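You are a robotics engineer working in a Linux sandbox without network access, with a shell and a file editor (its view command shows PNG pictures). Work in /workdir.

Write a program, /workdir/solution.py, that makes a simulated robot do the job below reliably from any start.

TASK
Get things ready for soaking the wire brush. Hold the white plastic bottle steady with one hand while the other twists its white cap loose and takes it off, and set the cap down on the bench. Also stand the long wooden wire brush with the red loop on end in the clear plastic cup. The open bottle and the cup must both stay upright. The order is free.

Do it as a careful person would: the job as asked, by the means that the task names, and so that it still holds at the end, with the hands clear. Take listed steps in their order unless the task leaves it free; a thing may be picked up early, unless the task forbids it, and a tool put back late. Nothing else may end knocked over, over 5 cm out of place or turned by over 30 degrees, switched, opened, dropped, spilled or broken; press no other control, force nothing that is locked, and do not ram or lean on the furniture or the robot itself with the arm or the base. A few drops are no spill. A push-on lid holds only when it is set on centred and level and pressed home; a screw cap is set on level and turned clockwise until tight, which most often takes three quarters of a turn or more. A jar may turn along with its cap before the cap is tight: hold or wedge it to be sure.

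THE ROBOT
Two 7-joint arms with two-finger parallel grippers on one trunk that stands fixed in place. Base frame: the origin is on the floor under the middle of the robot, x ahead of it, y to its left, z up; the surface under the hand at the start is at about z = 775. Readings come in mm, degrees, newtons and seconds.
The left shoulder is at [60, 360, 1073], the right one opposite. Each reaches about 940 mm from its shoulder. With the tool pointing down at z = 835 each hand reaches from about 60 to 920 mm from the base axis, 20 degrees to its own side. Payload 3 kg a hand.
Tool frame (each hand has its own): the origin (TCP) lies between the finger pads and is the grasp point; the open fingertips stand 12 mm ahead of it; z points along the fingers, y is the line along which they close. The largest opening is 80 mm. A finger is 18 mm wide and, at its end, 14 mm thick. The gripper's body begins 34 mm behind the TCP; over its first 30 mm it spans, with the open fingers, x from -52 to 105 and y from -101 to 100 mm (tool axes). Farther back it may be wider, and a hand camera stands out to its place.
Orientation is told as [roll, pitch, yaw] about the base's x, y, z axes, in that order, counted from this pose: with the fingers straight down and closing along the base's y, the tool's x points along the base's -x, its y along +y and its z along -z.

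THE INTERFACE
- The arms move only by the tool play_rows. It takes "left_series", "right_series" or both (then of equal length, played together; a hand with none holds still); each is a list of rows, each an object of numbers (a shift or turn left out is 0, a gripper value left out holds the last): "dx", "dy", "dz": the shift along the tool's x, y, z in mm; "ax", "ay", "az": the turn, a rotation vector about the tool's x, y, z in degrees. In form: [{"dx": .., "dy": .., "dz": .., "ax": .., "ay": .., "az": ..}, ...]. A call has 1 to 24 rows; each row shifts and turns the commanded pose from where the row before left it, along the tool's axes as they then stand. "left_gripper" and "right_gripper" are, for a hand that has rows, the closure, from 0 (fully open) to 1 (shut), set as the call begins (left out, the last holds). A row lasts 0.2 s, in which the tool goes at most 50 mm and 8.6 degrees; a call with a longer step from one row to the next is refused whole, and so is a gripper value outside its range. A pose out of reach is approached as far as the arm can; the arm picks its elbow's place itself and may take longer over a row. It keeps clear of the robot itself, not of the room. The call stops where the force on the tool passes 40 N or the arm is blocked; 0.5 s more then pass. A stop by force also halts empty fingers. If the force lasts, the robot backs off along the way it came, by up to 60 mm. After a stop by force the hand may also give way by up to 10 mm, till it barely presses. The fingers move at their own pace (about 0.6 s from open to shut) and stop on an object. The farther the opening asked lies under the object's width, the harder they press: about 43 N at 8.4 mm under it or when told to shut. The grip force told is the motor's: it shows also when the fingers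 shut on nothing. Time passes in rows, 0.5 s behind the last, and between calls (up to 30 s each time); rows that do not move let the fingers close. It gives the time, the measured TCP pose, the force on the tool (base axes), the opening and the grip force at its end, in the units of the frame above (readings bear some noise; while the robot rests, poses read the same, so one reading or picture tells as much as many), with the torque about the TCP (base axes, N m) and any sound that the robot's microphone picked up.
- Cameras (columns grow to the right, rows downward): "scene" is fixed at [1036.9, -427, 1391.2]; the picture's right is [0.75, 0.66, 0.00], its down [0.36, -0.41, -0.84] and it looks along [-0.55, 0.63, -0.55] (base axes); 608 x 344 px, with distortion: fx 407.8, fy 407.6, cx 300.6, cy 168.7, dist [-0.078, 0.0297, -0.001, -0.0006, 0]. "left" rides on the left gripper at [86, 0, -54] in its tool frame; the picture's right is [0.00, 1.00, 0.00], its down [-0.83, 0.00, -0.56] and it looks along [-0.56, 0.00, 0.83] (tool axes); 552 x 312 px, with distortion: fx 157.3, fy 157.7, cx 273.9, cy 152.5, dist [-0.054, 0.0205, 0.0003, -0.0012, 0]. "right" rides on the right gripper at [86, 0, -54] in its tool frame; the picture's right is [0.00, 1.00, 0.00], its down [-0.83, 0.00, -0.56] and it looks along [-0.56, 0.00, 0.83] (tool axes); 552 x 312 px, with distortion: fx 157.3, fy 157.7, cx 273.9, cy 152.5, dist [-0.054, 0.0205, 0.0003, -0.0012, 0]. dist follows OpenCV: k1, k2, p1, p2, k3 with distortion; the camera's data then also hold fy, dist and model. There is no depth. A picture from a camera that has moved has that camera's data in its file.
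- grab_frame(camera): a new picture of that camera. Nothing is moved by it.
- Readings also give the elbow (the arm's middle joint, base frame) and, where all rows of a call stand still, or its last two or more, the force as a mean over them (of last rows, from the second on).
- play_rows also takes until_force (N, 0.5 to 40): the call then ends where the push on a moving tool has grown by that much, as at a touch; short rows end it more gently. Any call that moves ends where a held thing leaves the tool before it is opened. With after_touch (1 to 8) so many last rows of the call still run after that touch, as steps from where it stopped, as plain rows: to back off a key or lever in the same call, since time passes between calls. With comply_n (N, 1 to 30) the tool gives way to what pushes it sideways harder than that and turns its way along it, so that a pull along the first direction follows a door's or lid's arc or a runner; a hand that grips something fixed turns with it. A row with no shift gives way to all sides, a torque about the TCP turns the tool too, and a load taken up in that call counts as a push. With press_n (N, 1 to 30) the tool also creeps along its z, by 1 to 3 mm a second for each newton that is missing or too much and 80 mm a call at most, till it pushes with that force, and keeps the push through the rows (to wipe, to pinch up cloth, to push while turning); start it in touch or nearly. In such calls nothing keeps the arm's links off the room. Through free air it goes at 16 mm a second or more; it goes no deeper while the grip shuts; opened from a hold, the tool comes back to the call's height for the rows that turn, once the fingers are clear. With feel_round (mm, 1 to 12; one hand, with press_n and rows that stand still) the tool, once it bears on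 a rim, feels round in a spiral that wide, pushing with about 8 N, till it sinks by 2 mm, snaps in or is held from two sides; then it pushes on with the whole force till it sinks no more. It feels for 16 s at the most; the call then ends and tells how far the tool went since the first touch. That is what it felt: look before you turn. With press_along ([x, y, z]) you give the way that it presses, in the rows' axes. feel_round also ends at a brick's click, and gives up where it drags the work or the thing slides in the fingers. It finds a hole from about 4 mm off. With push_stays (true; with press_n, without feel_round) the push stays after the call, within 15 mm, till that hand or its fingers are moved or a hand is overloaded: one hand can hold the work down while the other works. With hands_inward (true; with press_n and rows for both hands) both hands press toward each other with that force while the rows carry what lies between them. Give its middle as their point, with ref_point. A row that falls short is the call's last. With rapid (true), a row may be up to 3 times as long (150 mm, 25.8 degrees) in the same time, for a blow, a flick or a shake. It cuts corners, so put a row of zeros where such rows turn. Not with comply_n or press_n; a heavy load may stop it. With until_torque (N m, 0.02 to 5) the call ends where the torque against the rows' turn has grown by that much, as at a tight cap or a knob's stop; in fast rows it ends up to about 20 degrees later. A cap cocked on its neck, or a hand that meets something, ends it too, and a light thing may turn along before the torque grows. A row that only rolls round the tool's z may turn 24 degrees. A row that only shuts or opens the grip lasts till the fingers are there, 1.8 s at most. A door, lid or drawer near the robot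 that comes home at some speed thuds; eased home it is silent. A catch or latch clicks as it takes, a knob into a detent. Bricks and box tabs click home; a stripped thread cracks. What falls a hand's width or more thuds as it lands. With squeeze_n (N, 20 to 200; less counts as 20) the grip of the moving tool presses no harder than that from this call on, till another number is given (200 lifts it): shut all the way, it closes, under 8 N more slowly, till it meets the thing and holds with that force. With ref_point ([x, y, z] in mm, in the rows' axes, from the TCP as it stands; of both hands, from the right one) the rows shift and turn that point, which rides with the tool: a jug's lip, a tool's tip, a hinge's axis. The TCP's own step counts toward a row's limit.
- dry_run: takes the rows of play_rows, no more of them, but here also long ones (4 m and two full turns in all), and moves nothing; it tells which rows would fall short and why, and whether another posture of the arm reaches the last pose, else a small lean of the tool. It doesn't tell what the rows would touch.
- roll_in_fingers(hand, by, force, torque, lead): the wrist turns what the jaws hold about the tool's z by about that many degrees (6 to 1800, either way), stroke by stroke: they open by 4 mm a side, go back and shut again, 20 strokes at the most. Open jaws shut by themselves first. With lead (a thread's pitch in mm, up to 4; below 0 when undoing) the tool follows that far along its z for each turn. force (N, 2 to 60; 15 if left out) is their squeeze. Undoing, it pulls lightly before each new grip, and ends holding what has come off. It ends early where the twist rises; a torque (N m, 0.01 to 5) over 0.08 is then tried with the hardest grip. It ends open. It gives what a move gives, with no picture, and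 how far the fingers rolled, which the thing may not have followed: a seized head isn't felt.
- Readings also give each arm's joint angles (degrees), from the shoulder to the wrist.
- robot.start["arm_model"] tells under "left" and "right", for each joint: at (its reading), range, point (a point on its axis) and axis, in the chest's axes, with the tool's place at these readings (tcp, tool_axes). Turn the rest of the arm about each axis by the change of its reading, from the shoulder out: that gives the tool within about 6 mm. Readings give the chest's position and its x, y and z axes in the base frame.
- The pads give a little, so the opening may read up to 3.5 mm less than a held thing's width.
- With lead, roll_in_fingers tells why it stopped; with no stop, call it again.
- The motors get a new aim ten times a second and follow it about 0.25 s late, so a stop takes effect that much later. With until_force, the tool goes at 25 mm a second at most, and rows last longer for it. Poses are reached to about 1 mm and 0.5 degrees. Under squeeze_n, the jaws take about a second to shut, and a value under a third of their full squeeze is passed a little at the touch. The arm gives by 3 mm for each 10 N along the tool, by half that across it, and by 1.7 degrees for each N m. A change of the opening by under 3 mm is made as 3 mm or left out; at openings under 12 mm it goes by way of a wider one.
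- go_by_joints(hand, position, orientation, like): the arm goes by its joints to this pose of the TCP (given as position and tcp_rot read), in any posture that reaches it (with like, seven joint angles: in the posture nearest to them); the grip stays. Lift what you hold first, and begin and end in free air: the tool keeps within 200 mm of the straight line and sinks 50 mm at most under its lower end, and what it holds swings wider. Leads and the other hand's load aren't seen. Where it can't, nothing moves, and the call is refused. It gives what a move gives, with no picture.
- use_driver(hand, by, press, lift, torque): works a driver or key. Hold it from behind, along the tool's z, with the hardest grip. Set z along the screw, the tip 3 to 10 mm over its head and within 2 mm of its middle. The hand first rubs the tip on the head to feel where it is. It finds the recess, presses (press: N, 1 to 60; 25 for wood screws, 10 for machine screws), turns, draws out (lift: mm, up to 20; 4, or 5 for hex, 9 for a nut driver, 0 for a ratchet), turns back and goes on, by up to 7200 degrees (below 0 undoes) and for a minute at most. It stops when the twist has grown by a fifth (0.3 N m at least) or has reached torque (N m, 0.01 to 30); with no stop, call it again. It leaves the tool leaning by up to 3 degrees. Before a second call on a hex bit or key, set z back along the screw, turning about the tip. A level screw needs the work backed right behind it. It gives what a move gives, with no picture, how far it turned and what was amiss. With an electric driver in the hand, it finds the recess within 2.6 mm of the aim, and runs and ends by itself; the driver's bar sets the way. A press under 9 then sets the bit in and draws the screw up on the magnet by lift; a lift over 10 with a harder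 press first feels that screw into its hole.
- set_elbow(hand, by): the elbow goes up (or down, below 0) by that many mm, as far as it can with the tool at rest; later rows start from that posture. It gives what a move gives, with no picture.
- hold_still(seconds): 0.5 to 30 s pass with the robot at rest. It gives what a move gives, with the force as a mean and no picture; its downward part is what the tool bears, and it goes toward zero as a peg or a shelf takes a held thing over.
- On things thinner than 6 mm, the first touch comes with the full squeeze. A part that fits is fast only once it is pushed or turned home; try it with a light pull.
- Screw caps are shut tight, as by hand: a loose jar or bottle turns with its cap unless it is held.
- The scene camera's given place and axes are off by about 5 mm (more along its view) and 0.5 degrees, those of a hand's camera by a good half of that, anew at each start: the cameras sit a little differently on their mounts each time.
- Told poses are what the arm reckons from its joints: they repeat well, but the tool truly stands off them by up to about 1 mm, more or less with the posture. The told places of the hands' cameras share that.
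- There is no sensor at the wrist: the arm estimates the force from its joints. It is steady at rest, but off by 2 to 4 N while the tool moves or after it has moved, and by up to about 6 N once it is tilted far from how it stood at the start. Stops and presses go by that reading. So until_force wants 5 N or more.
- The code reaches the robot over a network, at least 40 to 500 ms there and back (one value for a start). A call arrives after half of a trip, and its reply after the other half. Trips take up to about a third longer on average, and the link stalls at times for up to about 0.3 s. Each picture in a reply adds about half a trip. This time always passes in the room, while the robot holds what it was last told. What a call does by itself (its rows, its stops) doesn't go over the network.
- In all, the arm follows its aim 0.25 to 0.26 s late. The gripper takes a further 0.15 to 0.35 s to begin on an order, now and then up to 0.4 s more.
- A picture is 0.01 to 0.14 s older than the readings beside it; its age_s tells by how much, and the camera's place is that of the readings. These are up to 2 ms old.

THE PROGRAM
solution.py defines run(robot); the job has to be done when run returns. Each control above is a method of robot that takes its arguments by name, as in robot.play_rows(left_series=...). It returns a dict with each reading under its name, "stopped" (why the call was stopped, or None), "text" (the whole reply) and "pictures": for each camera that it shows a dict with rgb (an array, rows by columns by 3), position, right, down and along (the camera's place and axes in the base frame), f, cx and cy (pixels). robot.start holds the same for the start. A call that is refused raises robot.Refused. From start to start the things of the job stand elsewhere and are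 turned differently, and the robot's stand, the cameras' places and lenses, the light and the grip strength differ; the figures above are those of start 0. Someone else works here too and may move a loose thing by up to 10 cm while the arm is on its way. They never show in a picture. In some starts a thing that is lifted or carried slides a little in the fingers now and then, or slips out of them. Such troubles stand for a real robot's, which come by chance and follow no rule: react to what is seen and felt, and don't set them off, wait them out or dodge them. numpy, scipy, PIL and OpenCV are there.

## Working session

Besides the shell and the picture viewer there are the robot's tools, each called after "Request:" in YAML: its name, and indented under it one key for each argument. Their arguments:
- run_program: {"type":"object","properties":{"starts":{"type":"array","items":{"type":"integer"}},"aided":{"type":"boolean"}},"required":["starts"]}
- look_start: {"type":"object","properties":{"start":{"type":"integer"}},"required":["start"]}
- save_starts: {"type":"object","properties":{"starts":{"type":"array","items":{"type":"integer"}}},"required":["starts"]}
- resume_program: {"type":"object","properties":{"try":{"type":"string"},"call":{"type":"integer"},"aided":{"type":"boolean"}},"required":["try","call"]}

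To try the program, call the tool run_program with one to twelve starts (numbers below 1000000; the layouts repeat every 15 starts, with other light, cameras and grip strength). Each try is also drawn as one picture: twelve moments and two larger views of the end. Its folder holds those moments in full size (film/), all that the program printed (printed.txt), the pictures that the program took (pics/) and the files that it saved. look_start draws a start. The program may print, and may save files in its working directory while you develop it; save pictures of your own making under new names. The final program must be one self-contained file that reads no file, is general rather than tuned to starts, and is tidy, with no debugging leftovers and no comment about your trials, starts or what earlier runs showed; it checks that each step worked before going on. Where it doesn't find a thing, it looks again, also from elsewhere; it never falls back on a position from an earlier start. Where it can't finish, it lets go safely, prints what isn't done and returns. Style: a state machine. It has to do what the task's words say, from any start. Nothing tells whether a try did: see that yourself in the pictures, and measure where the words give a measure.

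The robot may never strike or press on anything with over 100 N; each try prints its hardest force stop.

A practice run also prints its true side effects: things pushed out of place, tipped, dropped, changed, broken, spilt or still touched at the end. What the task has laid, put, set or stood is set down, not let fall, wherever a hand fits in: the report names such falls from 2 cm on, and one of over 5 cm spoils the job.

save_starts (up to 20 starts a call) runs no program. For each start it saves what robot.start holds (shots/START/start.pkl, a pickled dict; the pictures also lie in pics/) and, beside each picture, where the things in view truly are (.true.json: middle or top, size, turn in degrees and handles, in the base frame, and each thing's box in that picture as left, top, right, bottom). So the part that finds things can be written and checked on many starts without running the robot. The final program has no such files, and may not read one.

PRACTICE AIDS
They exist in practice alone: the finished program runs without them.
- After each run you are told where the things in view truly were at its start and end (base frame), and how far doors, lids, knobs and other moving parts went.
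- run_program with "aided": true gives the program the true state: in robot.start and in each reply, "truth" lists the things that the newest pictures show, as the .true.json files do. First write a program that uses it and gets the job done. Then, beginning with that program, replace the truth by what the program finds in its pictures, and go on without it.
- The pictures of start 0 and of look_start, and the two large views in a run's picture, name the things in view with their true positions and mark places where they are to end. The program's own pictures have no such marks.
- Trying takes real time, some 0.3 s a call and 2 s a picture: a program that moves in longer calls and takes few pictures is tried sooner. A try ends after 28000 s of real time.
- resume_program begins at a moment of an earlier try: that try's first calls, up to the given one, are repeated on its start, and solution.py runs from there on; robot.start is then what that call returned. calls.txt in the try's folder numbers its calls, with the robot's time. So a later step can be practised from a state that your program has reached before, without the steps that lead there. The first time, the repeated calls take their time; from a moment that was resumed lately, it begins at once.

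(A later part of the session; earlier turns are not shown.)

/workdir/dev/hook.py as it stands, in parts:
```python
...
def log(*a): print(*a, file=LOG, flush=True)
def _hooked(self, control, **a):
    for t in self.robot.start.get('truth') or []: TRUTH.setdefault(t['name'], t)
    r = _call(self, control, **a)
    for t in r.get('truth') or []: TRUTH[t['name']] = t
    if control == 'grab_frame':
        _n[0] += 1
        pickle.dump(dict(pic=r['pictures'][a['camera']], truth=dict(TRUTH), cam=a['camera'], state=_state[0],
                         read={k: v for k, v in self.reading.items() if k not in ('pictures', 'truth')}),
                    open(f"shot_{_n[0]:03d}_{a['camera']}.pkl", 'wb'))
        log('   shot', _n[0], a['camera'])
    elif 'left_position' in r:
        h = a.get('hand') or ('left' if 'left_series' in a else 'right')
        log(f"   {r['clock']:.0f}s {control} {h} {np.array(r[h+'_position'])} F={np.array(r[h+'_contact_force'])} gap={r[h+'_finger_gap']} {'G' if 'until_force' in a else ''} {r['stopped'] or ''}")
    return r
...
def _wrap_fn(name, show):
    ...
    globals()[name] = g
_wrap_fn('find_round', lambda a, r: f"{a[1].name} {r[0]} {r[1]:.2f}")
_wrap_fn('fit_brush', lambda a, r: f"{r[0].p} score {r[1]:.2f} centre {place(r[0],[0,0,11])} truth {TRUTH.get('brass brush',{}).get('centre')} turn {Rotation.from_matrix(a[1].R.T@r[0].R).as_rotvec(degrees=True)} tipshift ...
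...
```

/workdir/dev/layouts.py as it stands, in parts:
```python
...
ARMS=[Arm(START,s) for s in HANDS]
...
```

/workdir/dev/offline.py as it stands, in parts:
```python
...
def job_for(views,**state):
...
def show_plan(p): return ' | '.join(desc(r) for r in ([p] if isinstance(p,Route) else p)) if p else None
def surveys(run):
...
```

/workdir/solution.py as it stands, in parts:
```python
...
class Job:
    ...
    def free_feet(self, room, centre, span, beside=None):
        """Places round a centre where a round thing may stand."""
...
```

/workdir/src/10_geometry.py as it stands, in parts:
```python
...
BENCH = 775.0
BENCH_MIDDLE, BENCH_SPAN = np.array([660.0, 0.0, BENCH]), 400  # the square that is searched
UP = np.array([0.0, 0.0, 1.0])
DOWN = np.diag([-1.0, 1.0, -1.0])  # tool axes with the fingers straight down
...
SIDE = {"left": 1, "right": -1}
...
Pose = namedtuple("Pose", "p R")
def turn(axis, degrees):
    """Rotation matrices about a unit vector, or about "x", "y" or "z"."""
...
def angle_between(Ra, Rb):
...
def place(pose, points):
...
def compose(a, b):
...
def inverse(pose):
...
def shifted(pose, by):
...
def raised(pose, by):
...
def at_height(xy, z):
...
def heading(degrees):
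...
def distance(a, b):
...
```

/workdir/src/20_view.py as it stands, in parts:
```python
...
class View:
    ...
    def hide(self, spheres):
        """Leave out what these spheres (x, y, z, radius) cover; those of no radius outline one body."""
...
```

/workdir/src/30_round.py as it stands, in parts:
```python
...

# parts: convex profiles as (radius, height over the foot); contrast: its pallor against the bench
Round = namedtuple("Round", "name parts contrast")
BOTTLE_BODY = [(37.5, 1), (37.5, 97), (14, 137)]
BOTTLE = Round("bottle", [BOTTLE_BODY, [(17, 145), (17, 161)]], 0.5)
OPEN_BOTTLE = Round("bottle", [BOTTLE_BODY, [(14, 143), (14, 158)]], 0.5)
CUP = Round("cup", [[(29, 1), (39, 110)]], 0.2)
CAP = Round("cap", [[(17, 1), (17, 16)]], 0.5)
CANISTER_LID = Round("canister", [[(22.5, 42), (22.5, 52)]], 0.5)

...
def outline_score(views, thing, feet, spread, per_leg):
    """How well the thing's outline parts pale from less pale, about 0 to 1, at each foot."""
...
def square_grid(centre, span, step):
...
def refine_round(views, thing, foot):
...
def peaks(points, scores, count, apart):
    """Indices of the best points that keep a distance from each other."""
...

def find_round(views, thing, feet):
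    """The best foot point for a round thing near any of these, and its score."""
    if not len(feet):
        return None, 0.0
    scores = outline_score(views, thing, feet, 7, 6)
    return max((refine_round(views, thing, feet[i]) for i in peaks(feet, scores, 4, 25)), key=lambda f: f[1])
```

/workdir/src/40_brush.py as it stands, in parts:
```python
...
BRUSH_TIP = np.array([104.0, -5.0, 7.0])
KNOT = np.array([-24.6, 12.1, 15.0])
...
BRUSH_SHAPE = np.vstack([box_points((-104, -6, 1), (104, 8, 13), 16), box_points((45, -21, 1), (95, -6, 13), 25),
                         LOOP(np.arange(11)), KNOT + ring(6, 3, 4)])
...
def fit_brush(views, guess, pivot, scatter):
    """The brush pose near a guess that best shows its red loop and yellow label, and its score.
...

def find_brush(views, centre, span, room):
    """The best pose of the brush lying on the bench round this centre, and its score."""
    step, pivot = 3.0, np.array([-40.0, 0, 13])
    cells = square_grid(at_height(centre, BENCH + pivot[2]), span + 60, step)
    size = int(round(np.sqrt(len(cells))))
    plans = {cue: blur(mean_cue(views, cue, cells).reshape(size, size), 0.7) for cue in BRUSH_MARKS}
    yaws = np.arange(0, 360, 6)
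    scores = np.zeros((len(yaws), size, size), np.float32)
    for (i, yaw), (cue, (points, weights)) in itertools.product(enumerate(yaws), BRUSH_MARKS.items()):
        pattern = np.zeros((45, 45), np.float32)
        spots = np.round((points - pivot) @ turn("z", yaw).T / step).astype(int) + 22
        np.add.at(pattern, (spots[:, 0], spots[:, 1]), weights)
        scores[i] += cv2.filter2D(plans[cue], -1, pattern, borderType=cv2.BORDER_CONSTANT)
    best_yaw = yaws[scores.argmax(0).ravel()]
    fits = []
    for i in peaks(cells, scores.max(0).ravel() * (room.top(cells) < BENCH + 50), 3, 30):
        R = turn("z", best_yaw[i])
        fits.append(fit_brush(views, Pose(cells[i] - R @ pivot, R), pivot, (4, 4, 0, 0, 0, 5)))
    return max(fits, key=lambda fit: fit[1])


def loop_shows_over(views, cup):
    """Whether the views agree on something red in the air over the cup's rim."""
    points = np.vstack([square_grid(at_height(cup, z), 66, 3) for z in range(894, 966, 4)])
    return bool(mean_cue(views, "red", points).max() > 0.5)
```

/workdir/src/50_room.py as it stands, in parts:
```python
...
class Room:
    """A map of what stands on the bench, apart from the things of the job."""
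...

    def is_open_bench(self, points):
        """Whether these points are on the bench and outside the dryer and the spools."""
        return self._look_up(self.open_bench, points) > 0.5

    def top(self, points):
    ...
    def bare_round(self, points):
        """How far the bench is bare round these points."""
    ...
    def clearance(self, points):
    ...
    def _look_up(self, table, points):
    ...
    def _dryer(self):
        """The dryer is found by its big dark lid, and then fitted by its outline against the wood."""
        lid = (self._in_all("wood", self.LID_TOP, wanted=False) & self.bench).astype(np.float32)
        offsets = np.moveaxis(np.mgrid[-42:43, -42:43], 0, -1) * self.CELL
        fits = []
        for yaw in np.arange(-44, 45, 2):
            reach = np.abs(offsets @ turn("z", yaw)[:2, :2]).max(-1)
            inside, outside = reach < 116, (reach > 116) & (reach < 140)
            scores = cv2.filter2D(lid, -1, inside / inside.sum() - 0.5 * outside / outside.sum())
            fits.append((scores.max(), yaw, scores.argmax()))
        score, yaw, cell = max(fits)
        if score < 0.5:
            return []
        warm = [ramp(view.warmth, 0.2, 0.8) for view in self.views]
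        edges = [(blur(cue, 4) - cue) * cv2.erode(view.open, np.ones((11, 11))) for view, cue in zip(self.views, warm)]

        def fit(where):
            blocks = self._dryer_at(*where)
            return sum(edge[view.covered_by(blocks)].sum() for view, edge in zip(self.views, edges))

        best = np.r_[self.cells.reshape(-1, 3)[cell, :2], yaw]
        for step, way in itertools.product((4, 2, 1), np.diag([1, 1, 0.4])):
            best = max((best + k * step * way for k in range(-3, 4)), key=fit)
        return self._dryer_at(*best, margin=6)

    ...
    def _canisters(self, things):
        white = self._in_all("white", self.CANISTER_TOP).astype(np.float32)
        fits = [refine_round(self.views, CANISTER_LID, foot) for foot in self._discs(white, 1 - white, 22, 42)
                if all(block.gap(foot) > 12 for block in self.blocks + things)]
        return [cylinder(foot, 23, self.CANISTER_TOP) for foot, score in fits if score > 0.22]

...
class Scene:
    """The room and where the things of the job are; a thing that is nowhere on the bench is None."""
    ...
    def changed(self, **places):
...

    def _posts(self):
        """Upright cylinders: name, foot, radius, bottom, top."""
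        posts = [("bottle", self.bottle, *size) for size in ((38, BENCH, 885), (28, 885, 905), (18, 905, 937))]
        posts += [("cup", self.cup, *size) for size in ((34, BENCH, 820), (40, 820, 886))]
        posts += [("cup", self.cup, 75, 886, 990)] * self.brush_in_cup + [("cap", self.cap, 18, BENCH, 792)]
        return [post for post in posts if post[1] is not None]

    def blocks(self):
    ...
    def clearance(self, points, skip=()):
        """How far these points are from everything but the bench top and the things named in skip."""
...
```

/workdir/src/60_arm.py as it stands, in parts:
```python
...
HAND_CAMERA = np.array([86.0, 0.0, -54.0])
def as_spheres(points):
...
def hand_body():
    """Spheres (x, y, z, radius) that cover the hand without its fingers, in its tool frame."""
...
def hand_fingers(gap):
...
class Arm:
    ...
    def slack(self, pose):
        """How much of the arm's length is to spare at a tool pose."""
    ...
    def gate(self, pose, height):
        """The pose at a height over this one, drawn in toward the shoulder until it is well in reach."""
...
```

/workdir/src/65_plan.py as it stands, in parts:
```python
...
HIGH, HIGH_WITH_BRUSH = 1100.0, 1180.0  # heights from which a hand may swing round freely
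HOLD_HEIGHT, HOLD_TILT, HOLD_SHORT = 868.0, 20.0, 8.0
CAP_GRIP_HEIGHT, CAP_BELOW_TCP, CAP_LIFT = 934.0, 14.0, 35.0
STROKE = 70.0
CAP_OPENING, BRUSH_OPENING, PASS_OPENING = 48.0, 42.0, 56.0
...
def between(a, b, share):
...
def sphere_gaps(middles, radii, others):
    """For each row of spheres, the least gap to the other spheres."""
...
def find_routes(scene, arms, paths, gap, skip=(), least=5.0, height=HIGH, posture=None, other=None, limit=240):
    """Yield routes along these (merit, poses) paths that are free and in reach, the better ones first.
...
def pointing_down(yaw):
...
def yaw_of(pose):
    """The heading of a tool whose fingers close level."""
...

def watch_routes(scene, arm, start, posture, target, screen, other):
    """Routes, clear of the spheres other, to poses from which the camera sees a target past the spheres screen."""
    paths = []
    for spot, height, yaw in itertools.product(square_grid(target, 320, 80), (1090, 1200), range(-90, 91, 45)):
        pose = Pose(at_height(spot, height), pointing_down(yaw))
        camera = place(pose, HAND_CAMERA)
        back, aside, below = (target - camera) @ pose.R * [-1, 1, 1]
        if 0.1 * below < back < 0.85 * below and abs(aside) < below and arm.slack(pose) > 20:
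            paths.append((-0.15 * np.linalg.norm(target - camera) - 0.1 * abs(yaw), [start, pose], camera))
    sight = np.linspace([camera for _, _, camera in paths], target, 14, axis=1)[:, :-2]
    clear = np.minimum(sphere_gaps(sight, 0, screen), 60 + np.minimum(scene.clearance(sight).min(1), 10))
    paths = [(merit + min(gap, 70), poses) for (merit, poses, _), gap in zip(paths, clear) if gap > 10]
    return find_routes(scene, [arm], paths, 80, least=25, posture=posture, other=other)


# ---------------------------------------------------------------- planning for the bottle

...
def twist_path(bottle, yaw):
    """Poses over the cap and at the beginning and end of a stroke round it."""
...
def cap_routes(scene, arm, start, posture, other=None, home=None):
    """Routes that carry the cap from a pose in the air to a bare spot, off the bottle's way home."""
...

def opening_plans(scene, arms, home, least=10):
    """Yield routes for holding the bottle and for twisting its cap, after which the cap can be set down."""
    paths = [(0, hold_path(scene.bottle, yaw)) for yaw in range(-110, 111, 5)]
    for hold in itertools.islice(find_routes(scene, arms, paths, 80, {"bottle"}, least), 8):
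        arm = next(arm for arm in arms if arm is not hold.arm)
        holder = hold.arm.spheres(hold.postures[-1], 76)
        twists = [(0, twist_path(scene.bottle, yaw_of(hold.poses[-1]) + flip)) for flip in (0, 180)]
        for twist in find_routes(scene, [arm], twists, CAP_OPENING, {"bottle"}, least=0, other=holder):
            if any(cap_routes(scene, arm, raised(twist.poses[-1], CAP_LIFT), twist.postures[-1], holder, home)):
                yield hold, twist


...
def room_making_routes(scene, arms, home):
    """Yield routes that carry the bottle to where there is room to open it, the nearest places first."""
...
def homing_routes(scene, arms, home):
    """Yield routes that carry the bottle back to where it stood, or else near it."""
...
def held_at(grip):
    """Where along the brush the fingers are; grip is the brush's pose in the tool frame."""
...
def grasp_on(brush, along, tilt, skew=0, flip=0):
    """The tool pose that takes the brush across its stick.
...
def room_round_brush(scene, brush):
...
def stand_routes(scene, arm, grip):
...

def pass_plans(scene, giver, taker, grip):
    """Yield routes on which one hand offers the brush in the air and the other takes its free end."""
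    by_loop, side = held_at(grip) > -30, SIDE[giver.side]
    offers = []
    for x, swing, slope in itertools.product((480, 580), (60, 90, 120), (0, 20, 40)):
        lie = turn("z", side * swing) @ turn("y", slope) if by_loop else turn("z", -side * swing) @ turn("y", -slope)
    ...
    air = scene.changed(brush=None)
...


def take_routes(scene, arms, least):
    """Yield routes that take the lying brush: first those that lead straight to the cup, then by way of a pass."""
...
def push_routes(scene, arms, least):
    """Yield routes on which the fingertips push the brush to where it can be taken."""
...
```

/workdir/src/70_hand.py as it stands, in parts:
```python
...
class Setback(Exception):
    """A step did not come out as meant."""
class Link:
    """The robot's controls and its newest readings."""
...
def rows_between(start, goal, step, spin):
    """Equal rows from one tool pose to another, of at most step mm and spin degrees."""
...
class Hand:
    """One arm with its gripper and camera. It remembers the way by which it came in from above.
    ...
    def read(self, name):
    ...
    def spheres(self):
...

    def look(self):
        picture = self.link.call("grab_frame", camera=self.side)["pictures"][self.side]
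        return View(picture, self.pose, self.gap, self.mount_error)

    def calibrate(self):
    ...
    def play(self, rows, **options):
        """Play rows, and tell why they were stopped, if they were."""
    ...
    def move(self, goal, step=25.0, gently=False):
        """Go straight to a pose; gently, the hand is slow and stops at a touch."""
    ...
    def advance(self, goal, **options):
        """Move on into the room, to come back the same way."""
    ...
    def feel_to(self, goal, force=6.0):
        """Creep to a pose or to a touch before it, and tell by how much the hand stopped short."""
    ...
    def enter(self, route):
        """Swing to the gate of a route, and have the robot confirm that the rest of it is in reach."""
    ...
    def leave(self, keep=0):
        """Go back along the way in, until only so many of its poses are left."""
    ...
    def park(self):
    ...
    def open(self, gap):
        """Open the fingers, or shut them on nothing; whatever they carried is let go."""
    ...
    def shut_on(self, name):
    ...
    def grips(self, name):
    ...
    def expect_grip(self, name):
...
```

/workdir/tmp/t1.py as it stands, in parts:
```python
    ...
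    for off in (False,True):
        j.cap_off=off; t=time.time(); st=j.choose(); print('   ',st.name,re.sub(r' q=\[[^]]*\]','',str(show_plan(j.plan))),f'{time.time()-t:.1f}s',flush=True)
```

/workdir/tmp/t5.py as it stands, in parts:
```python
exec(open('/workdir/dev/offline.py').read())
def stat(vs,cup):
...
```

View /workdir/tmp/m.png

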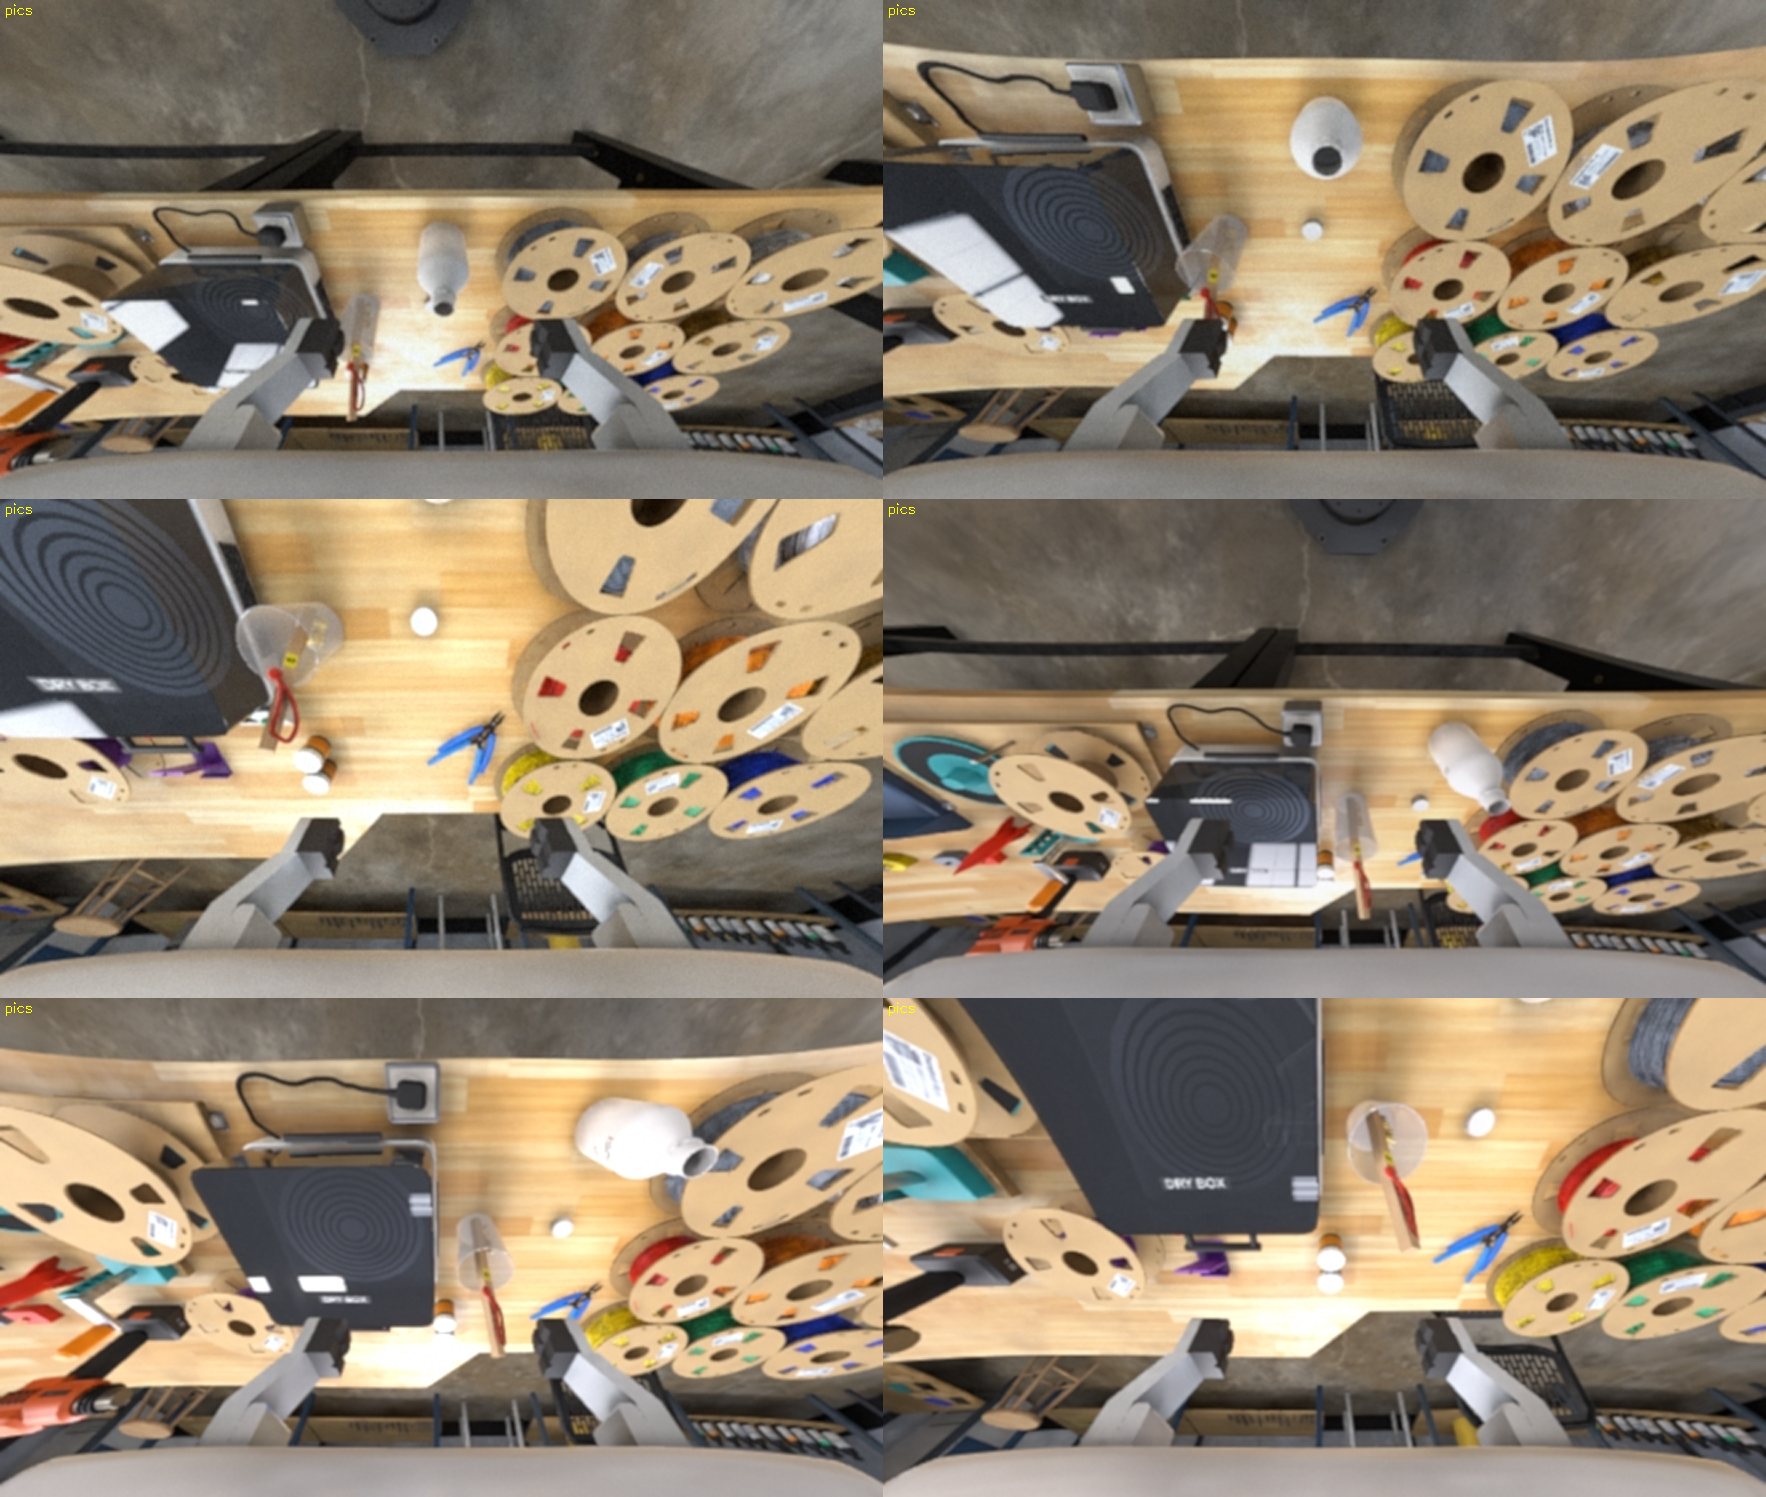

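```bash
cd /workdir && cp -r src tmp/src_v1 && python - <<'EOF'
s=open('src/40_brush.py').read()
a=s.index('def loop_shows_over')
s=s[:a]+'''def loop_shows_over(views, cup):
    """Whether there is a place in the air over the cup's rim that all views but one at most show red."""
    points = np.vstack([square_grid(at_height(cup, z), 78, 3) for z in range(894, 966, 3)])
    red, seen = np.array([view.read("red", points) for view in views]).transpose(1, 0, 2)
    agreeing = ((red > 0.5) * seen).sum(0)
    return bool(((agreeing >= 3) & (agreeing >= seen.sum(0) - 1)).sum() > 15)
'''
s=s.replace('''    fits = []
    for i in peaks(cells, scores.max(0).ravel() * (room.top(cells) < BENCH + 50), 3, 30):
''','''    lying_low = np.all([room.top(cells + along * heading(best_yaw)) < BENCH + 50 for along in (-40, 40, 110)], 0)
    fits = []
    for i in peaks(cells, scores.max(0).ravel() * lying_low, 3, 30):
''')
open('src/40_brush.py','w').write(s)

s=open('src/65_plan.py').read()
s=s.replace('''def opening_plans(''','''def cap_taking_routes(scene, arms):
    """Routes that take the cap up from the bench."""
    takes = [Pose(scene.cap + (CAP_BELOW_TCP + 1) * UP, pointing_down(yaw)) for yaw in range(-180, 180, 15)]
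    return find_routes(scene, arms, [(0, [raised(take, 100), take]) for take in takes], PASS_OPENING, {"cap"}, 8)


def opening_plans(''')
s=s.replace('''def pass_plans(''','''def lay_routes(scene, arm, grip):
    """Routes that lay the carried brush on a bare part of the bench, as flat as the hand allows."""
    spots = square_grid(BENCH_MIDDLE, 300, 30)
    paths = []
    for spot, yaw in itertools.product(spots[scene.room.bare_round(spots) > 30], range(-180, 180, 30)):
        flat = Pose(spot, turn("z", yaw))
        room = min(room_round_brush(scene, flat), scene.room.bare_round(place(flat, BRUSH_SHAPE)).min())
        for slope in (0, 8, 16) * int(room > 20):
            R = flat.R @ turn("y", slope)
            down = compose(Pose(place(flat, BRUSH_TIP) - R @ BRUSH_TIP, R), inverse(grip))
            paths.append((0.3 * min(room, 70) - 2 * slope, [raised(down, 100), down]))
    return find_routes(scene, [arm], paths, BRUSH_OPENING, (), 10, HIGH_WITH_BRUSH, limit=480)


def pass_plans(''')
open('src/65_plan.py','w').write(s)

s=open('src/70_hand.py').read()
s=s.replace('''    def look(self):
''','''    def lowest_at(self, pose):
        """The height of the lowest point of the hand, or of a brush in it, at a pose."""
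        points = [hand_body()[:, :3], hand_fingers(self.gap)[:, :3]]
        if self.load == "brush":
            points.append(place(self.grip, BRUSH_SHAPE))
        return place(pose, np.vstack(points))[:, 2].min()

    def look(self):
''')
open('src/70_hand.py','w').write(s)
EOF
cat > src/80_job.py <<'EOF'

# ---------------------------------------------------------------- the job

class State(Enum):
    PREPARE = auto()
    SURVEY = auto()
    CHOOSE = auto()
    MOVE_BOTTLE = auto()
    HOLD_BOTTLE = auto()
    UNSCREW = auto()
    SET_CAP_DOWN = auto()
    TAKE_CAP = auto()
    PUSH_BRUSH = auto()
    TAKE_BRUSH = auto()
    PASS_BRUSH = auto()
    STAND_BRUSH = auto()
    LAY_BRUSH_DOWN = auto()
    CLEAR_HANDS = auto()
    FINISH = auto()


class Job:
    """The state machine. Each state is the method of its name and returns the next state.

    Every piece of work ends by clearing the hands and surveying the bench, whether it went well
    or not, and the next piece is chosen from what the survey shows.
    """

    # rounds of (distance to the side, height, distances ahead) from which each hand looks over the bench
    LOOKOUTS = ((110, 1090, (380, 560, 740)), (10, 1130, (300, 470, 650)), (260, 1110, (340, 560, 760)))
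    BRUSH_SEEN, BRUSH_SEEN_CLOSE = 0.14, 0.35
    OVER_ALL_THINGS, WATCHED_LEG = 950.0, 30.0
    BOTTLE_LEEWAY = 40.0
    MOST_STROKES, THREAD_LEAD = 14, 3.0
    MOST_TRIES, MOST_SETBACKS = 7, 30

    def __init__(self, robot):
        link = Link(robot)
        self.hands = {side: Hand(link, side) for side in SIDE}
        self.arms = [hand.arm for hand in self.hands.values()]
        self.scene = self.plan = self.holder = self.bottle_home = None
        self.cap_off = self.cap_set_down = self.bottle_moved = False
        self.visits, self.failures = Counter(), Counter()

    def run(self):
        state, setbacks = State.PREPARE, 0
        while state is not None:
            self.visits[state] += 1
            try:
                state = getattr(self, state.name.lower())()
            except Setback as setback:
                print(f"{state.name}: {setback}")
                self.failures[state] += 1
                setbacks += 1
                state = State.CLEAR_HANDS if setbacks < self.MOST_SETBACKS else State.FINISH

    # ---- helpers

    def other(self, hand):
        return next(each for each in self.hands.values() if each is not hand)

    def carrier(self, name):
        return next((hand for hand in self.hands.values() if hand.load == name), None)

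    def bottle_shape(self):
        return OPEN_BOTTLE if self.cap_off else BOTTLE

    def look(self, hand):
        view = hand.look()
        view.hide(self.other(hand).spheres)
        return view

    def expect_in_place(self, views, needed=None):
        """Make sure that the bottle and the cup show nowhere but where they were, and that the needed one does."""
        scene = self.scene
        for thing, foot, beside in ((self.bottle_shape(), scene.bottle, scene.cup), (CUP, scene.cup, scene.bottle)):
            if foot is None:
                continue
            there = find_round(views, thing, scene.room.free_feet(foot, 120, beside))
            if there is not None and distance(there, foot) > 10:
                raise Setback(f"the {thing.name} is {distance(there, foot):.0f} mm from where it was")
            if thing.name == needed and not any(shows_round(view, thing, foot) for view in views):
                raise Setback(f"the {thing.name} isn't seen where it was")

    def creep(self, hand, goal, needed=None):
        """Go to a pose: among the things gently and in short legs, with a look after each. Give the last views."""
        start, watchers = hand.pose, [each for each in self.hands.values() if each is hand or each is not self.holder]
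        shares = np.linspace(0, 1, 2 + int(np.linalg.norm(goal.p - start.p) / self.WATCHED_LEG))[1:]
        poses = [between(start, goal, share) for share in shares]
        high = list(itertools.takewhile(lambda pose: hand.lowest_at(pose) > self.OVER_ALL_THINGS, poses))
        hand.way_out.append(start)
        for pose in poses[max(len(high) - 1, 0):]:
            hand.move(pose, step=20, gently=hand.lowest_at(pose) <= self.OVER_ALL_THINGS)
            views = [self.look(each) for each in watchers]
            self.expect_in_place(views, needed)
        return views

    def come_near(self, route, target, needed=None):
        """Bring a hand to the first pose past its route's gate, watched by the other; give it and both views."""
        hand = self.hands[route.arm.side]
        watcher = self.other(hand)
        hand.enter(route)
        shapes = [route.arm.spheres(posture, route.opening) for posture in route.postures]
        if hand.load == "brush":
            shapes[0] = np.vstack([shapes[0], as_spheres(place(compose(hand.pose, hand.grip), BRUSH_SHAPE))])
        watch = next(watch_routes(self.scene, watcher.arm, watcher.pose, watcher.posture, target, shapes), None)
        watcher.open(80)
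        if watch is not None:
            watcher.advance(watch.poses[-1], step=30)
        return hand, self.creep(hand, route.poses[1], needed)

    def come_near_bottle(self, route):
        """Come near the bottle, see it again, and give the hand and the route's further poses put right."""
        hand, views = self.come_near(route, self.scene.bottle + 90 * UP, "bottle")
        shift = (refine_round(views, self.bottle_shape(), self.scene.bottle)[0] - self.scene.bottle) / 2
        shift = shift if np.linalg.norm(shift) < 3 else 0
        self.scene.bottle = self.scene.bottle + shift
        return hand, [shifted(pose, shift) for pose in route.poses[2:]]

    def follow_brush(self, views, poses):
        """See the lying brush again, and give these poses put right by as much as it lies off."""
        before = self.scene.brush
        brush, score = fit_brush(views, before, KNOT, (3, 3, 0, 0, 0, 2.5))
        righted = [compose(compose(brush, inverse(before)), pose) for pose in poses]
        if score < self.BRUSH_SEEN_CLOSE or distance(righted[0].p, poses[0].p) > 10:
            raise Setback("the brush isn't seen where it was")
        self.scene.brush = brush
        return righted

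    def see_brush_in(self, hand, views):
        """Measure how the brush lies in a hand, and tell by what angle that differs from the belief."""
        hand.expect_grip("brush")
        believed = compose(hand.pose, hand.grip)
        brush, score = fit_brush(views, believed, inverse(hand.grip).p, (3, 1.5, 2, 4, 9, 5))
        if score < self.BRUSH_SEEN_CLOSE:
            raise Setback(f"the brush isn't seen in the {hand.side} hand")
        hand.grip = compose(inverse(hand.pose), brush)
        return np.degrees(np.arccos(min(brush.R[:, 0] @ believed.R[:, 0], 1)))

    # ---- looking and choosing

    def prepare(self):
        for hand in self.hands.values():
            hand.open(80)
            hand.park()
            hand.calibrate()
        return State.SURVEY

    def survey(self):
        before, views = self.scene, []
        for aside, height, aheads in self.LOOKOUTS:
            for side, hand in self.hands.items():
                hand = self.other(hand) if hand.load else hand
                hand.open(80)
                for ahead in aheads:
                    lookout = Pose(np.array([ahead, SIDE[side] * aside, height], float), DOWN)
                    hand.move(hand.arm.gate(lookout, height), step=30)
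                    views.append(self.look(hand))
                hand.park()
            self.scene = self.read_bench(views)
            if not self.missing():
                break
        if before is not None and self.scene.differs_from(before):
            self.failures.clear()
        if not self.bottle_moved:
            self.bottle_home = self.scene.bottle
        return State.CHOOSE

    def read_bench(self, views):
        room = Room(views)
        scene = Scene(room, find_round(views, self.bottle_shape(), room.free_feet()))
        scene.cup = find_round(views, CUP, room.free_feet(beside=scene.bottle))
        if self.cap_off and not self.carrier("cap"):
            scene.cap = find_round(views, CAP, room.free_feet(beside=scene.bottle))
        if not self.carrier("brush"):
            scene.brush_in_cup = scene.cup is not None and loop_shows_over(views, scene.cup)
            if not scene.brush_in_cup:
                brush, score = find_brush(views, room)
                scene.brush = brush if score > self.BRUSH_SEEN else None
        room.finish(scene.blocks())
        return scene

    def missing(self):
        scene = self.scene
        found = {"bottle": scene.bottle is not None, "cup": scene.cup is not None,
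                 "cap": scene.cap is not None or not self.cap_off or self.carrier("cap"),
                 "brush": scene.brush is not None or scene.brush_in_cup or self.carrier("brush")}
        return [name for name in found if not found[name]]

    def choose(self):
        """Go on with the first thing to do that has a plan; each failure moves on to the next best plan."""
        for state, plans in self.things_to_do():
            if self.visits[state] < self.MOST_TRIES:
                best = list(itertools.islice(plans, self.failures[state] + 1))
                if best:
                    self.plan = best[self.failures[state] % len(best)]
                    return state
        return State.FINISH

    def things_to_do(self):
        """Yield the states that would bring the job on, each with its plans, the preferred first."""
        scene, arms, home = self.scene, self.arms, self.bottle_home
        if hand := self.carrier("cap"):
            yield State.SET_CAP_DOWN, cap_routes(scene, hand.arm, hand.pose, hand.posture,
                                                 self.other(hand).spheres, home)
            return
        if hand := self.carrier("brush"):
            if scene.cup is not None:
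                yield State.STAND_BRUSH, stand_routes(scene, hand.arm, hand.grip)
                yield State.PASS_BRUSH, pass_plans(scene, hand.arm, self.other(hand).arm, hand.grip)
            yield State.LAY_BRUSH_DOWN, lay_routes(scene, hand.arm, hand.grip)
            return
        if scene.bottle is not None and not self.cap_off:
            yield State.HOLD_BOTTLE, opening_plans(scene, arms, home, 10)
            yield State.MOVE_BOTTLE, room_making_routes(scene, arms, home)
            yield State.HOLD_BOTTLE, opening_plans(scene, arms, home, 4)
        if scene.cap is not None and not self.cap_set_down:
            yield State.TAKE_CAP, cap_taking_routes(scene, arms)
        if scene.bottle is not None and distance(scene.bottle, home) > self.BOTTLE_LEEWAY:
            yield State.MOVE_BOTTLE, homing_routes(scene, arms, home)
        if scene.brush is not None and scene.cup is not None:
            for least in (14, 9, 5):
                yield State.TAKE_BRUSH, take_routes(scene, arms, least)
                yield State.PUSH_BRUSH, push_routes(scene, arms, least)

    # ---- the bottle

    def move_bottle(self):
        hand, (take, put, over) = self.come_near_bottle(self.plan)
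        self.creep(hand, take, "bottle")
        hand.shut_on("bottle's top")
        self.bottle_moved = True
        try:
            for pose in (take, put):
                hand.move(raised(pose, 8), step=6)
                hand.expect_grip("bottle's top")
        finally:
            hand.feel_to(Pose(at_height(hand.pose.p, take.p[2] - 3), take.R), 8)
            hand.open(CAP_OPENING)
            hand.way_out[-1] = Pose(at_height(hand.pose.p, over.p[2]), over.R)
        return State.CLEAR_HANDS

    def hold_bottle(self):
        hand, poses = self.come_near_bottle(self.plan[0])
        for pose in poses:
            self.creep(hand, pose, "bottle")
        self.holder = hand
        hand.shut_on("bottle")
        self.scene.bottle = at_height(hand.pose.p + (HOLD_SHORT + 2) * heading(yaw_of(hand.pose)), BENCH)
        return State.UNSCREW

    def unscrew(self):
        route, hand = self.plan[1], self.other(self.holder)
        hand.way_out.clear()
        hand.enter(route)
        over, begin, _ = twist_path(self.scene.bottle, yaw_of(route.poses[-1]) - STROKE / 2)
        hand.advance(over, step=20)
        hand.advance(begin, gently=True)
        rise = self.THREAD_LEAD * STROKE / 360
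        for stroke in range(self.MOST_STROKES):
            hand.shut_on("cap")
            self.holder.expect_grip("bottle")
            stopped = hand.play([{"az": -STROKE / 10, "dz": -rise / 10}] * 10 + [{}])
            if stopped:
                raise Setback(f"the twist was {stopped}")
            turned = hand.pose
            if hand.feel_to(raised(turned, 18), 9) < 3 and hand.grips("cap"):
                self.holder.expect_grip("bottle")
                self.cap_off, hand.load = True, "cap"
                hand.move(raised(turned, CAP_LIFT), step=10)
                return State.CHOOSE
            hand.play(rows_between(hand.pose, turned, 1.5, 2.0))
            hand.open(CAP_OPENING)
            hand.move(raised(begin, min((stroke + 1) * rise, 3)))
        raise Setback("the cap doesn't come off")

    def set_cap_down(self):
        hand = self.carrier("cap")
        _, over, down = self.plan.poses
        hand.advance(over, step=15)
        hand.expect_grip("cap")
        self.creep(hand, raised(down, 10))
        hand.feel_to(raised(down, -4))
        hand.expect_grip("cap")
        if hand.pose.p[2] > down.p[2] + 6:
            raise Setback("the cap met something above the bench")
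        hand.open(CAP_OPENING)
        self.cap_set_down = True
        return State.CLEAR_HANDS

    def take_cap(self):
        """Take up a cap that got to the bench without being set down."""
        hand, _ = self.come_near(self.plan, self.scene.cap)
        _, over, take = self.plan.poses
        self.creep(hand, take)
        hand.shut_on("cap")
        hand.load, self.scene.cap = "cap", None
        hand.move(raised(take, 25), step=6)
        self.plan = self.plan._replace(poses=[over, raised(take, 25), take])
        return State.SET_CAP_DOWN

    # ---- the brush

    def push_brush(self):
        hand, views = self.come_near(self.plan, place(self.scene.brush, KNOT))
        begin, end = self.follow_brush(views, self.plan.poses[2:])
        begin, end = self.follow_brush(self.creep(hand, raised(begin, 25)), (begin, end))
        hand.move(begin, gently=True)
        hand.advance(end, gently=True)
        return State.CLEAR_HANDS

    def take_brush(self):
        hand, views = self.come_near(self.plan, place(self.scene.brush, KNOT))
        grasp, = self.follow_brush(views, self.plan.poses[2:])
        grasp, = self.follow_brush(self.creep(hand, raised(grasp, 25)), [grasp])
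        hand.move(raised(grasp, 20), gently=True)
        if hand.feel_to(grasp, 8) > 4:
            raise Setback("the fingers met something above the bench")
        self.follow_brush([self.look(hand), self.look(self.other(hand))], [grasp])
        grip = compose(inverse(hand.pose), self.scene.brush)
        hand.shut_on("brush")
        hand.load, hand.grip, self.scene.brush = "brush", grip, None
        hand.leave(keep=1)
        hand.expect_grip("brush")
        if held_at(grip) < -45:
            self.see_brush_in(hand, [hand.look()])
        self.other(hand).leave()
        hand.leave()
        return State.CHOOSE

    def pass_brush(self):
        giver = self.carrier("brush")
        taker = self.other(giver)
        offer, take = self.plan
        grasp = compose(inverse(compose(offer.poses[-1], giver.grip)), take.poses[-1])
        giver.enter(offer)
        taker.enter(take)
        for pose in offer.poses[1:]:
            giver.advance(pose)
        taker.advance(take.poses[1])
        views, goal = [giver.look()], take.poses[-1]
        for back in (90, 50):
            taker.advance(shifted(goal, -back * goal.R[:, 2]), step=15)
            views.append(taker.look())
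            self.see_brush_in(giver, views)
            goal = compose(compose(giver.pose, giver.grip), grasp)
            if angle_between(goal.R, take.poses[-1].R) > 20:
                raise Setback("the brush has turned in the fingers")
        taker.move(shifted(goal, -50 * goal.R[:, 2]), step=10)
        taker.advance(goal, gently=True)
        taker.shut_on("brush")
        taker.load, taker.grip = "brush", inverse(grasp)
        giver.open(BRUSH_OPENING)
        giver.leave(keep=2)
        taker.leave()
        giver.park()
        taker.expect_grip("brush")
        if held_at(taker.grip) < -45:
            self.see_brush_in(taker, [taker.look()])
        return State.CHOOSE

    def stand_brush(self):
        planned = self.carrier("brush").grip
        hand, _ = self.come_near(self.plan, self.scene.cup + 60 * UP, "cup")
        over, inside, back = self.plan.poses[2:]
        hand.advance(over, step=12)
        if self.see_brush_in(hand, [hand.look(), self.other(hand).look()]) > 6:
            raise Setback("the brush has turned in the fingers")
        shift = inside.R @ (place(planned, BRUSH_TIP) - place(hand.grip, BRUSH_TIP))
        self.creep(hand, shifted(over, shift), "cup")
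        self.creep(hand, shifted(inside, shift + 18 * UP), "cup")
        hand.feel_to(shifted(inside, shift - 12 * UP))
        self.expect_in_place([self.look(each) for each in self.hands.values()], "cup")
        hand.expect_grip("brush")
        for opening in (hand.gap + 6, hand.gap + 12, PASS_OPENING):
            hand.open(opening)
        hand.way_out.pop()
        hand.move(shifted(back, shift), step=4)
        return State.CLEAR_HANDS

    def lay_brush_down(self):
        hand, _ = self.come_near(self.plan, self.plan.poses[-1].p)
        down = self.plan.poses[-1]
        self.creep(hand, raised(down, 40))
        hand.feel_to(raised(down, -10))
        hand.open(BRUSH_OPENING)
        return State.CLEAR_HANDS

    # ---- ending

    def clear_hands(self):
        """Take both hands out of the work, the one on the bottle last; what is carried stays held."""
        for hand in sorted(self.hands.values(), key=lambda hand: (hand is self.holder, hand.load is not None)):
            if hand.load is None or not hand.grips(hand.load):
                hand.open(hand.opening)
            hand.park()
        self.holder = None
        return State.SURVEY

    def finish(self):
        scene = self.scene
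        done = {"the bottle is not seen upright": scene and scene.bottle is not None,
                "the cap is not off": self.cap_off,
                "the cap is not seen on the bench": scene and scene.cap is not None,
                "the brush is not in the cup": scene and scene.brush_in_cup}
        left = [text for text in done if not done[text]]
        print("Not done: " + "; ".join(left) if left else "Done.")


def run(robot):
    Job(robot).run()
EOF
python - <<'EOF'
import re
s=open('/workdir/src/30_round.py').read()
s=s.replace('''# parts: convex profiles as (radius, height over the foot); contrast: its pallor against the bench
Round = namedtuple("Round", "name parts contrast")''','''# parts: convex profiles as (radius, height over the foot); contrast: its pallor against the bench;
# enough: the outline score from which it counts as found
Round = namedtuple("Round", "name parts contrast enough")''')
s=s.replace('(17, 161)]], 0.5)','(17, 161)]], 0.5, 0.38)').replace('(14, 158)]], 0.5)','(14, 158)]], 0.5, 0.38)')
s=s.replace('(39, 110)]], 0.2)','(39, 110)]], 0.2, 0.42)').replace('(17, 16)]], 0.5)','(17, 16)]], 0.5, 0.42)').replace('(22.5, 52)]], 0.5)','(22.5, 52)]], 0.5, 0.22)')
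a=s.index('def find_round')
s=s[:a]+'''def find_round(views, thing, feet):
    """The foot point of a round thing that stands near any of these, or None."""
    if not len(feet):
        return None
    scores = outline_score(views, thing, feet, 7, 6)
    foot, score = max((refine_round(views, thing, feet[i]) for i in peaks(feet, scores, 4, 25)), key=lambda f: f[1])
    return foot if score > thing.enough else None


def shows_round(view, thing, foot):
    """Whether a view bears out that the thing stands at this foot."""
    return outline_score([view], thing, square_grid(foot, 5, 1), 0, 14).max() > 0.6 * thing.enough
'''
open('/workdir/src/30_round.py','w').write(s)
s=open('/workdir/src/50_room.py').read()
s=s.replace('if score > 0.22]','if score > CANISTER_LID.enough]')
s=s.replace('''    def is_open_bench(self, points):
        """Whether these points are on the bench and outside the dryer and the spools."""
        return self._look_up(self.open_bench, points) > 0.5
''','''    def free_feet(self, centre=BENCH_MIDDLE, span=BENCH_SPAN, beside=None):
        """Places round a centre, on the bench and outside the dryer and the spools, where a thing may stand."""
        feet = square_grid(at_height(centre, BENCH), span, 8)
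        feet = feet[self._look_up(self.open_bench, feet) > 0.5]
        return feet if beside is None else feet[np.linalg.norm(feet - beside, axis=1) > 52]
''')
s=s.replace('''    def _posts(self):''','''    def differs_from(self, other):
        """Whether a thing that both scenes hold is clearly elsewhere."""
        mine, theirs = ([scene.bottle, scene.cup, scene.brush and scene.brush.p] for scene in (self, other))
        return any(a is not None and b is not None and distance(a, b) > 15 for a, b in zip(mine, theirs))

    def _posts(self):''')
open('/workdir/src/50_room.py','w').write(s)
s=open('/workdir/src/40_brush.py').read()
s=s.replace('''def find_brush(views, centre, span, room):
    """The best pose of the brush lying on the bench round this centre, and its score."""''','''def find_brush(views, room):
    """The best pose of the brush lying on the bench, and its score."""''')
s=s.replace('square_grid(at_height(centre, BENCH + pivot[2]), span + 60, step)','square_grid(BENCH_MIDDLE + pivot[2] * UP, BENCH_SPAN + 60, step)')
open('/workdir/src/40_brush.py','w').write(s)
s=open('/workdir/src/65_plan.py').read()
a=s.index('def watch_routes'); b=s.index('# ---------------------------------------------------------------- planning for the bottle')
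s=s[:a]+'''def watch_routes(scene, arm, start, posture, target, shapes):
    """Routes to poses from which the camera sees a target while the other arm takes these shapes in turn."""
    paths = []
    for spot, height, yaw in itertools.product(square_grid(target, 320, 80), (1090, 1200), range(-90, 91, 45)):
        pose = Pose(at_height(spot, height), pointing_down(yaw))
        camera = place(pose, HAND_CAMERA)
        back, aside, below = (target - camera) @ pose.R * [-1, 1, 1]
        if 0.1 * below < back < 0.85 * below and abs(aside) < below and arm.slack(pose) > 20:
            paths.append((-0.15 * np.linalg.norm(target - camera) - 0.1 * abs(yaw), [start, pose], camera))
    sight = np.linspace([camera for _, _, camera in paths], target, 14, axis=1)[:, :-2]
    first, later = (np.minimum(sphere_gaps(sight, 0, np.vstack(part)), 70) for part in (shapes[:2], shapes[1:]))
    first = np.minimum(first, 60 + scene.clearance(sight).min(1))
    paths = [(merit + (a + b) / 2, poses) for (merit, poses, _), a, b in zip(paths, first, later) if a > 10]
    return find_routes(scene, [arm], paths, 80, least=25, posture=posture, other=np.vstack(shapes))


'''+s[b:]
open('/workdir/src/65_plan.py','w').write(s)
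s=open('/workdir/dev/hook.py').read()
s=s.replace('''_wrap_fn('find_round', lambda a, r: f"{a[1].name} {r[0]} {r[1]:.2f}")''','''_fr = find_round
def find_round(views, thing, feet):
    r = _fr(views, thing._replace(enough=-9), feet)
    if r is None: return None
    sc = outline_score(views, thing, r[None], 0, 14)[0]
    log('    round', thing.name, r[:2], f'{sc:.2f}', [round(float(outline_score([v], thing, square_grid(r, 5, 1), 0, 14).max()), 2) for v in views] if len(views) < 3 else '')
    return r if sc > thing.enough else None''')
s=s.replace("{r['stopped'] or ''}","{(r['stopped'] or '')[:60]}")
open('/workdir/dev/hook.py','w').write(s)
EOF
cat > tmp/t6.py <<'EOF'
exec(open('/workdir/dev/offline.py').read())
for run in sys.argv[1:]:
    for n,vs in enumerate(surveys(run)):
        t=time.time(); j=job_for(vs,cap_off=n>0); sc=j.scene
        feet=sc.room.free_feet(beside=sc.bottle)
        if sc.cap is not None: feet=feet[np.linalg.norm(feet-sc.cap,axis=1)>40]
        f=find_round(vs,CAP._replace(enough=-1),feet)
        print(run,n,sc.bottle,sc.cup,sc.cap,sc.brush and sc.brush.p,sc.brush_in_cup,'false cap',f,outline_score(vs,CAP,f[None],0,14).round(2).tolist(),f'{time.time()-t:.1f}s')
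        if n==1:
            for g in (grasp_on(Pose(np.zeros(3),np.eye(3)),-76,24),grasp_on(Pose(np.zeros(3),np.eye(3)),-79,70),grasp_on(Pose(np.zeros(3),np.eye(3)),14,0)):
                t=time.time(); r=next(lay_routes(sc.changed(brush=None),ARMS[0],inverse(g)),None); print('   lay',show_plan(r),f'{time.time()-t:.1f}s')
            print('   cap',show_plan(next(cap_taking_routes(sc,ARMS),None)))
EOF
OMP_NUM_THREADS=1 python tmp/t6.py runs/010_start{0,5}
```

```text
runs/010_start0 0 [530. 116. 775.] [697.2 -49.8 775. ] None [798.9 105.6 775. ] False false cap [905.  169.5 775. ] [0.42] 5.1s
runs/010_start0 1 [533.2 116.8 775. ] [697.5 -49.8 775. ] [688.8  96.8 775. ] [799.7 105.1 775. ] False false cap [905.5 168.8 775. ] [0.41] 5.6s
   lay left p=[824.  24. 783.] yaw=180 tilt=24 m=32 q=[  26.   68.   -3.   60.  -15.   31. -143.] 0.5s
   lay left p=[804. 102. 833.] yaw=90 tilt=54 m=9 q=[ 7. 62.  5. 65. 60. 61. 64.] 0.4s
   lay left p=[777.  74. 783.] yaw=-90 tilt=0 m=44 q=[ 20.  64.   2.  60.  -3.  56. -67.] 0.5s
   cap left p=[689.  97. 790.] yaw=-45 tilt=0 m=45 q=[ 15.  46.   8.  94.  -9.  41. -17.]
runs/010_start0 2 [533.2 116.8 775. ] [697.5 -49.5 775. ] [688.5  97.2 775. ] [810.3  19.9 775. ] False false cap [905.2 169.2 775. ] [0.42] 5.1s
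runs/010_start0 3 [533.  116.5 775. ] [696.8 -50.2 775. ] [688.8  97.  775. ] None True false cap [905.2 168.2 775. ] [0.41] 2.5s
runs/010_start5 0 [410.  -98.2 775. ] [427.5  80.  775. ] None [809.2 -56.5 775. ] False false cap [942.5  68.8 775. ] [0.34] 5.0s
runs/010_start5 1 [412.5 -99.5 775. ] [427.   79.8 775. ] [567.5 -54.2 775. ] [809.2 -56.5 775. ] False false cap [942.   69.5 775. ] [0.33] 5.4s
   lay left p=[674. -36. 783.] yaw=180 tilt=24 m=59 q=[  37.   49.   -5.   95.  -30.   18. -118.] 0.6s
   lay left p=[678. -36. 833.] yaw=180 tilt=54 m=30 q=[  31.   44.    3.   97. -108.   30.  -50.] 0.6s
   lay left p=[620.  41. 783.] yaw=-60 tilt=0 m=67 q=[ 34.  41.  -4. 104.   5.  35. -34.] 0.6s
   cap left p=[568. -54. 790.] yaw=-120 tilt=0 m=48 q=[ 43.  42.  -4. 102.   4.  37. -83.]
runs/010_start5 2 [412.5 -99.2 775. ] [427.2  79.8 775. ] [567.5 -54.5 775. ] [825.   -4.7 775. ] False false cap [941.2  60.8 775. ] [0.34] 5.2s
runs/010_start5 3 [412.2 -99.2 775. ] [427.   79.8 775. ] [567.2 -54.2 775. ] None True false cap [941.2  68.5 775. ] [0.33] 2.9s
```

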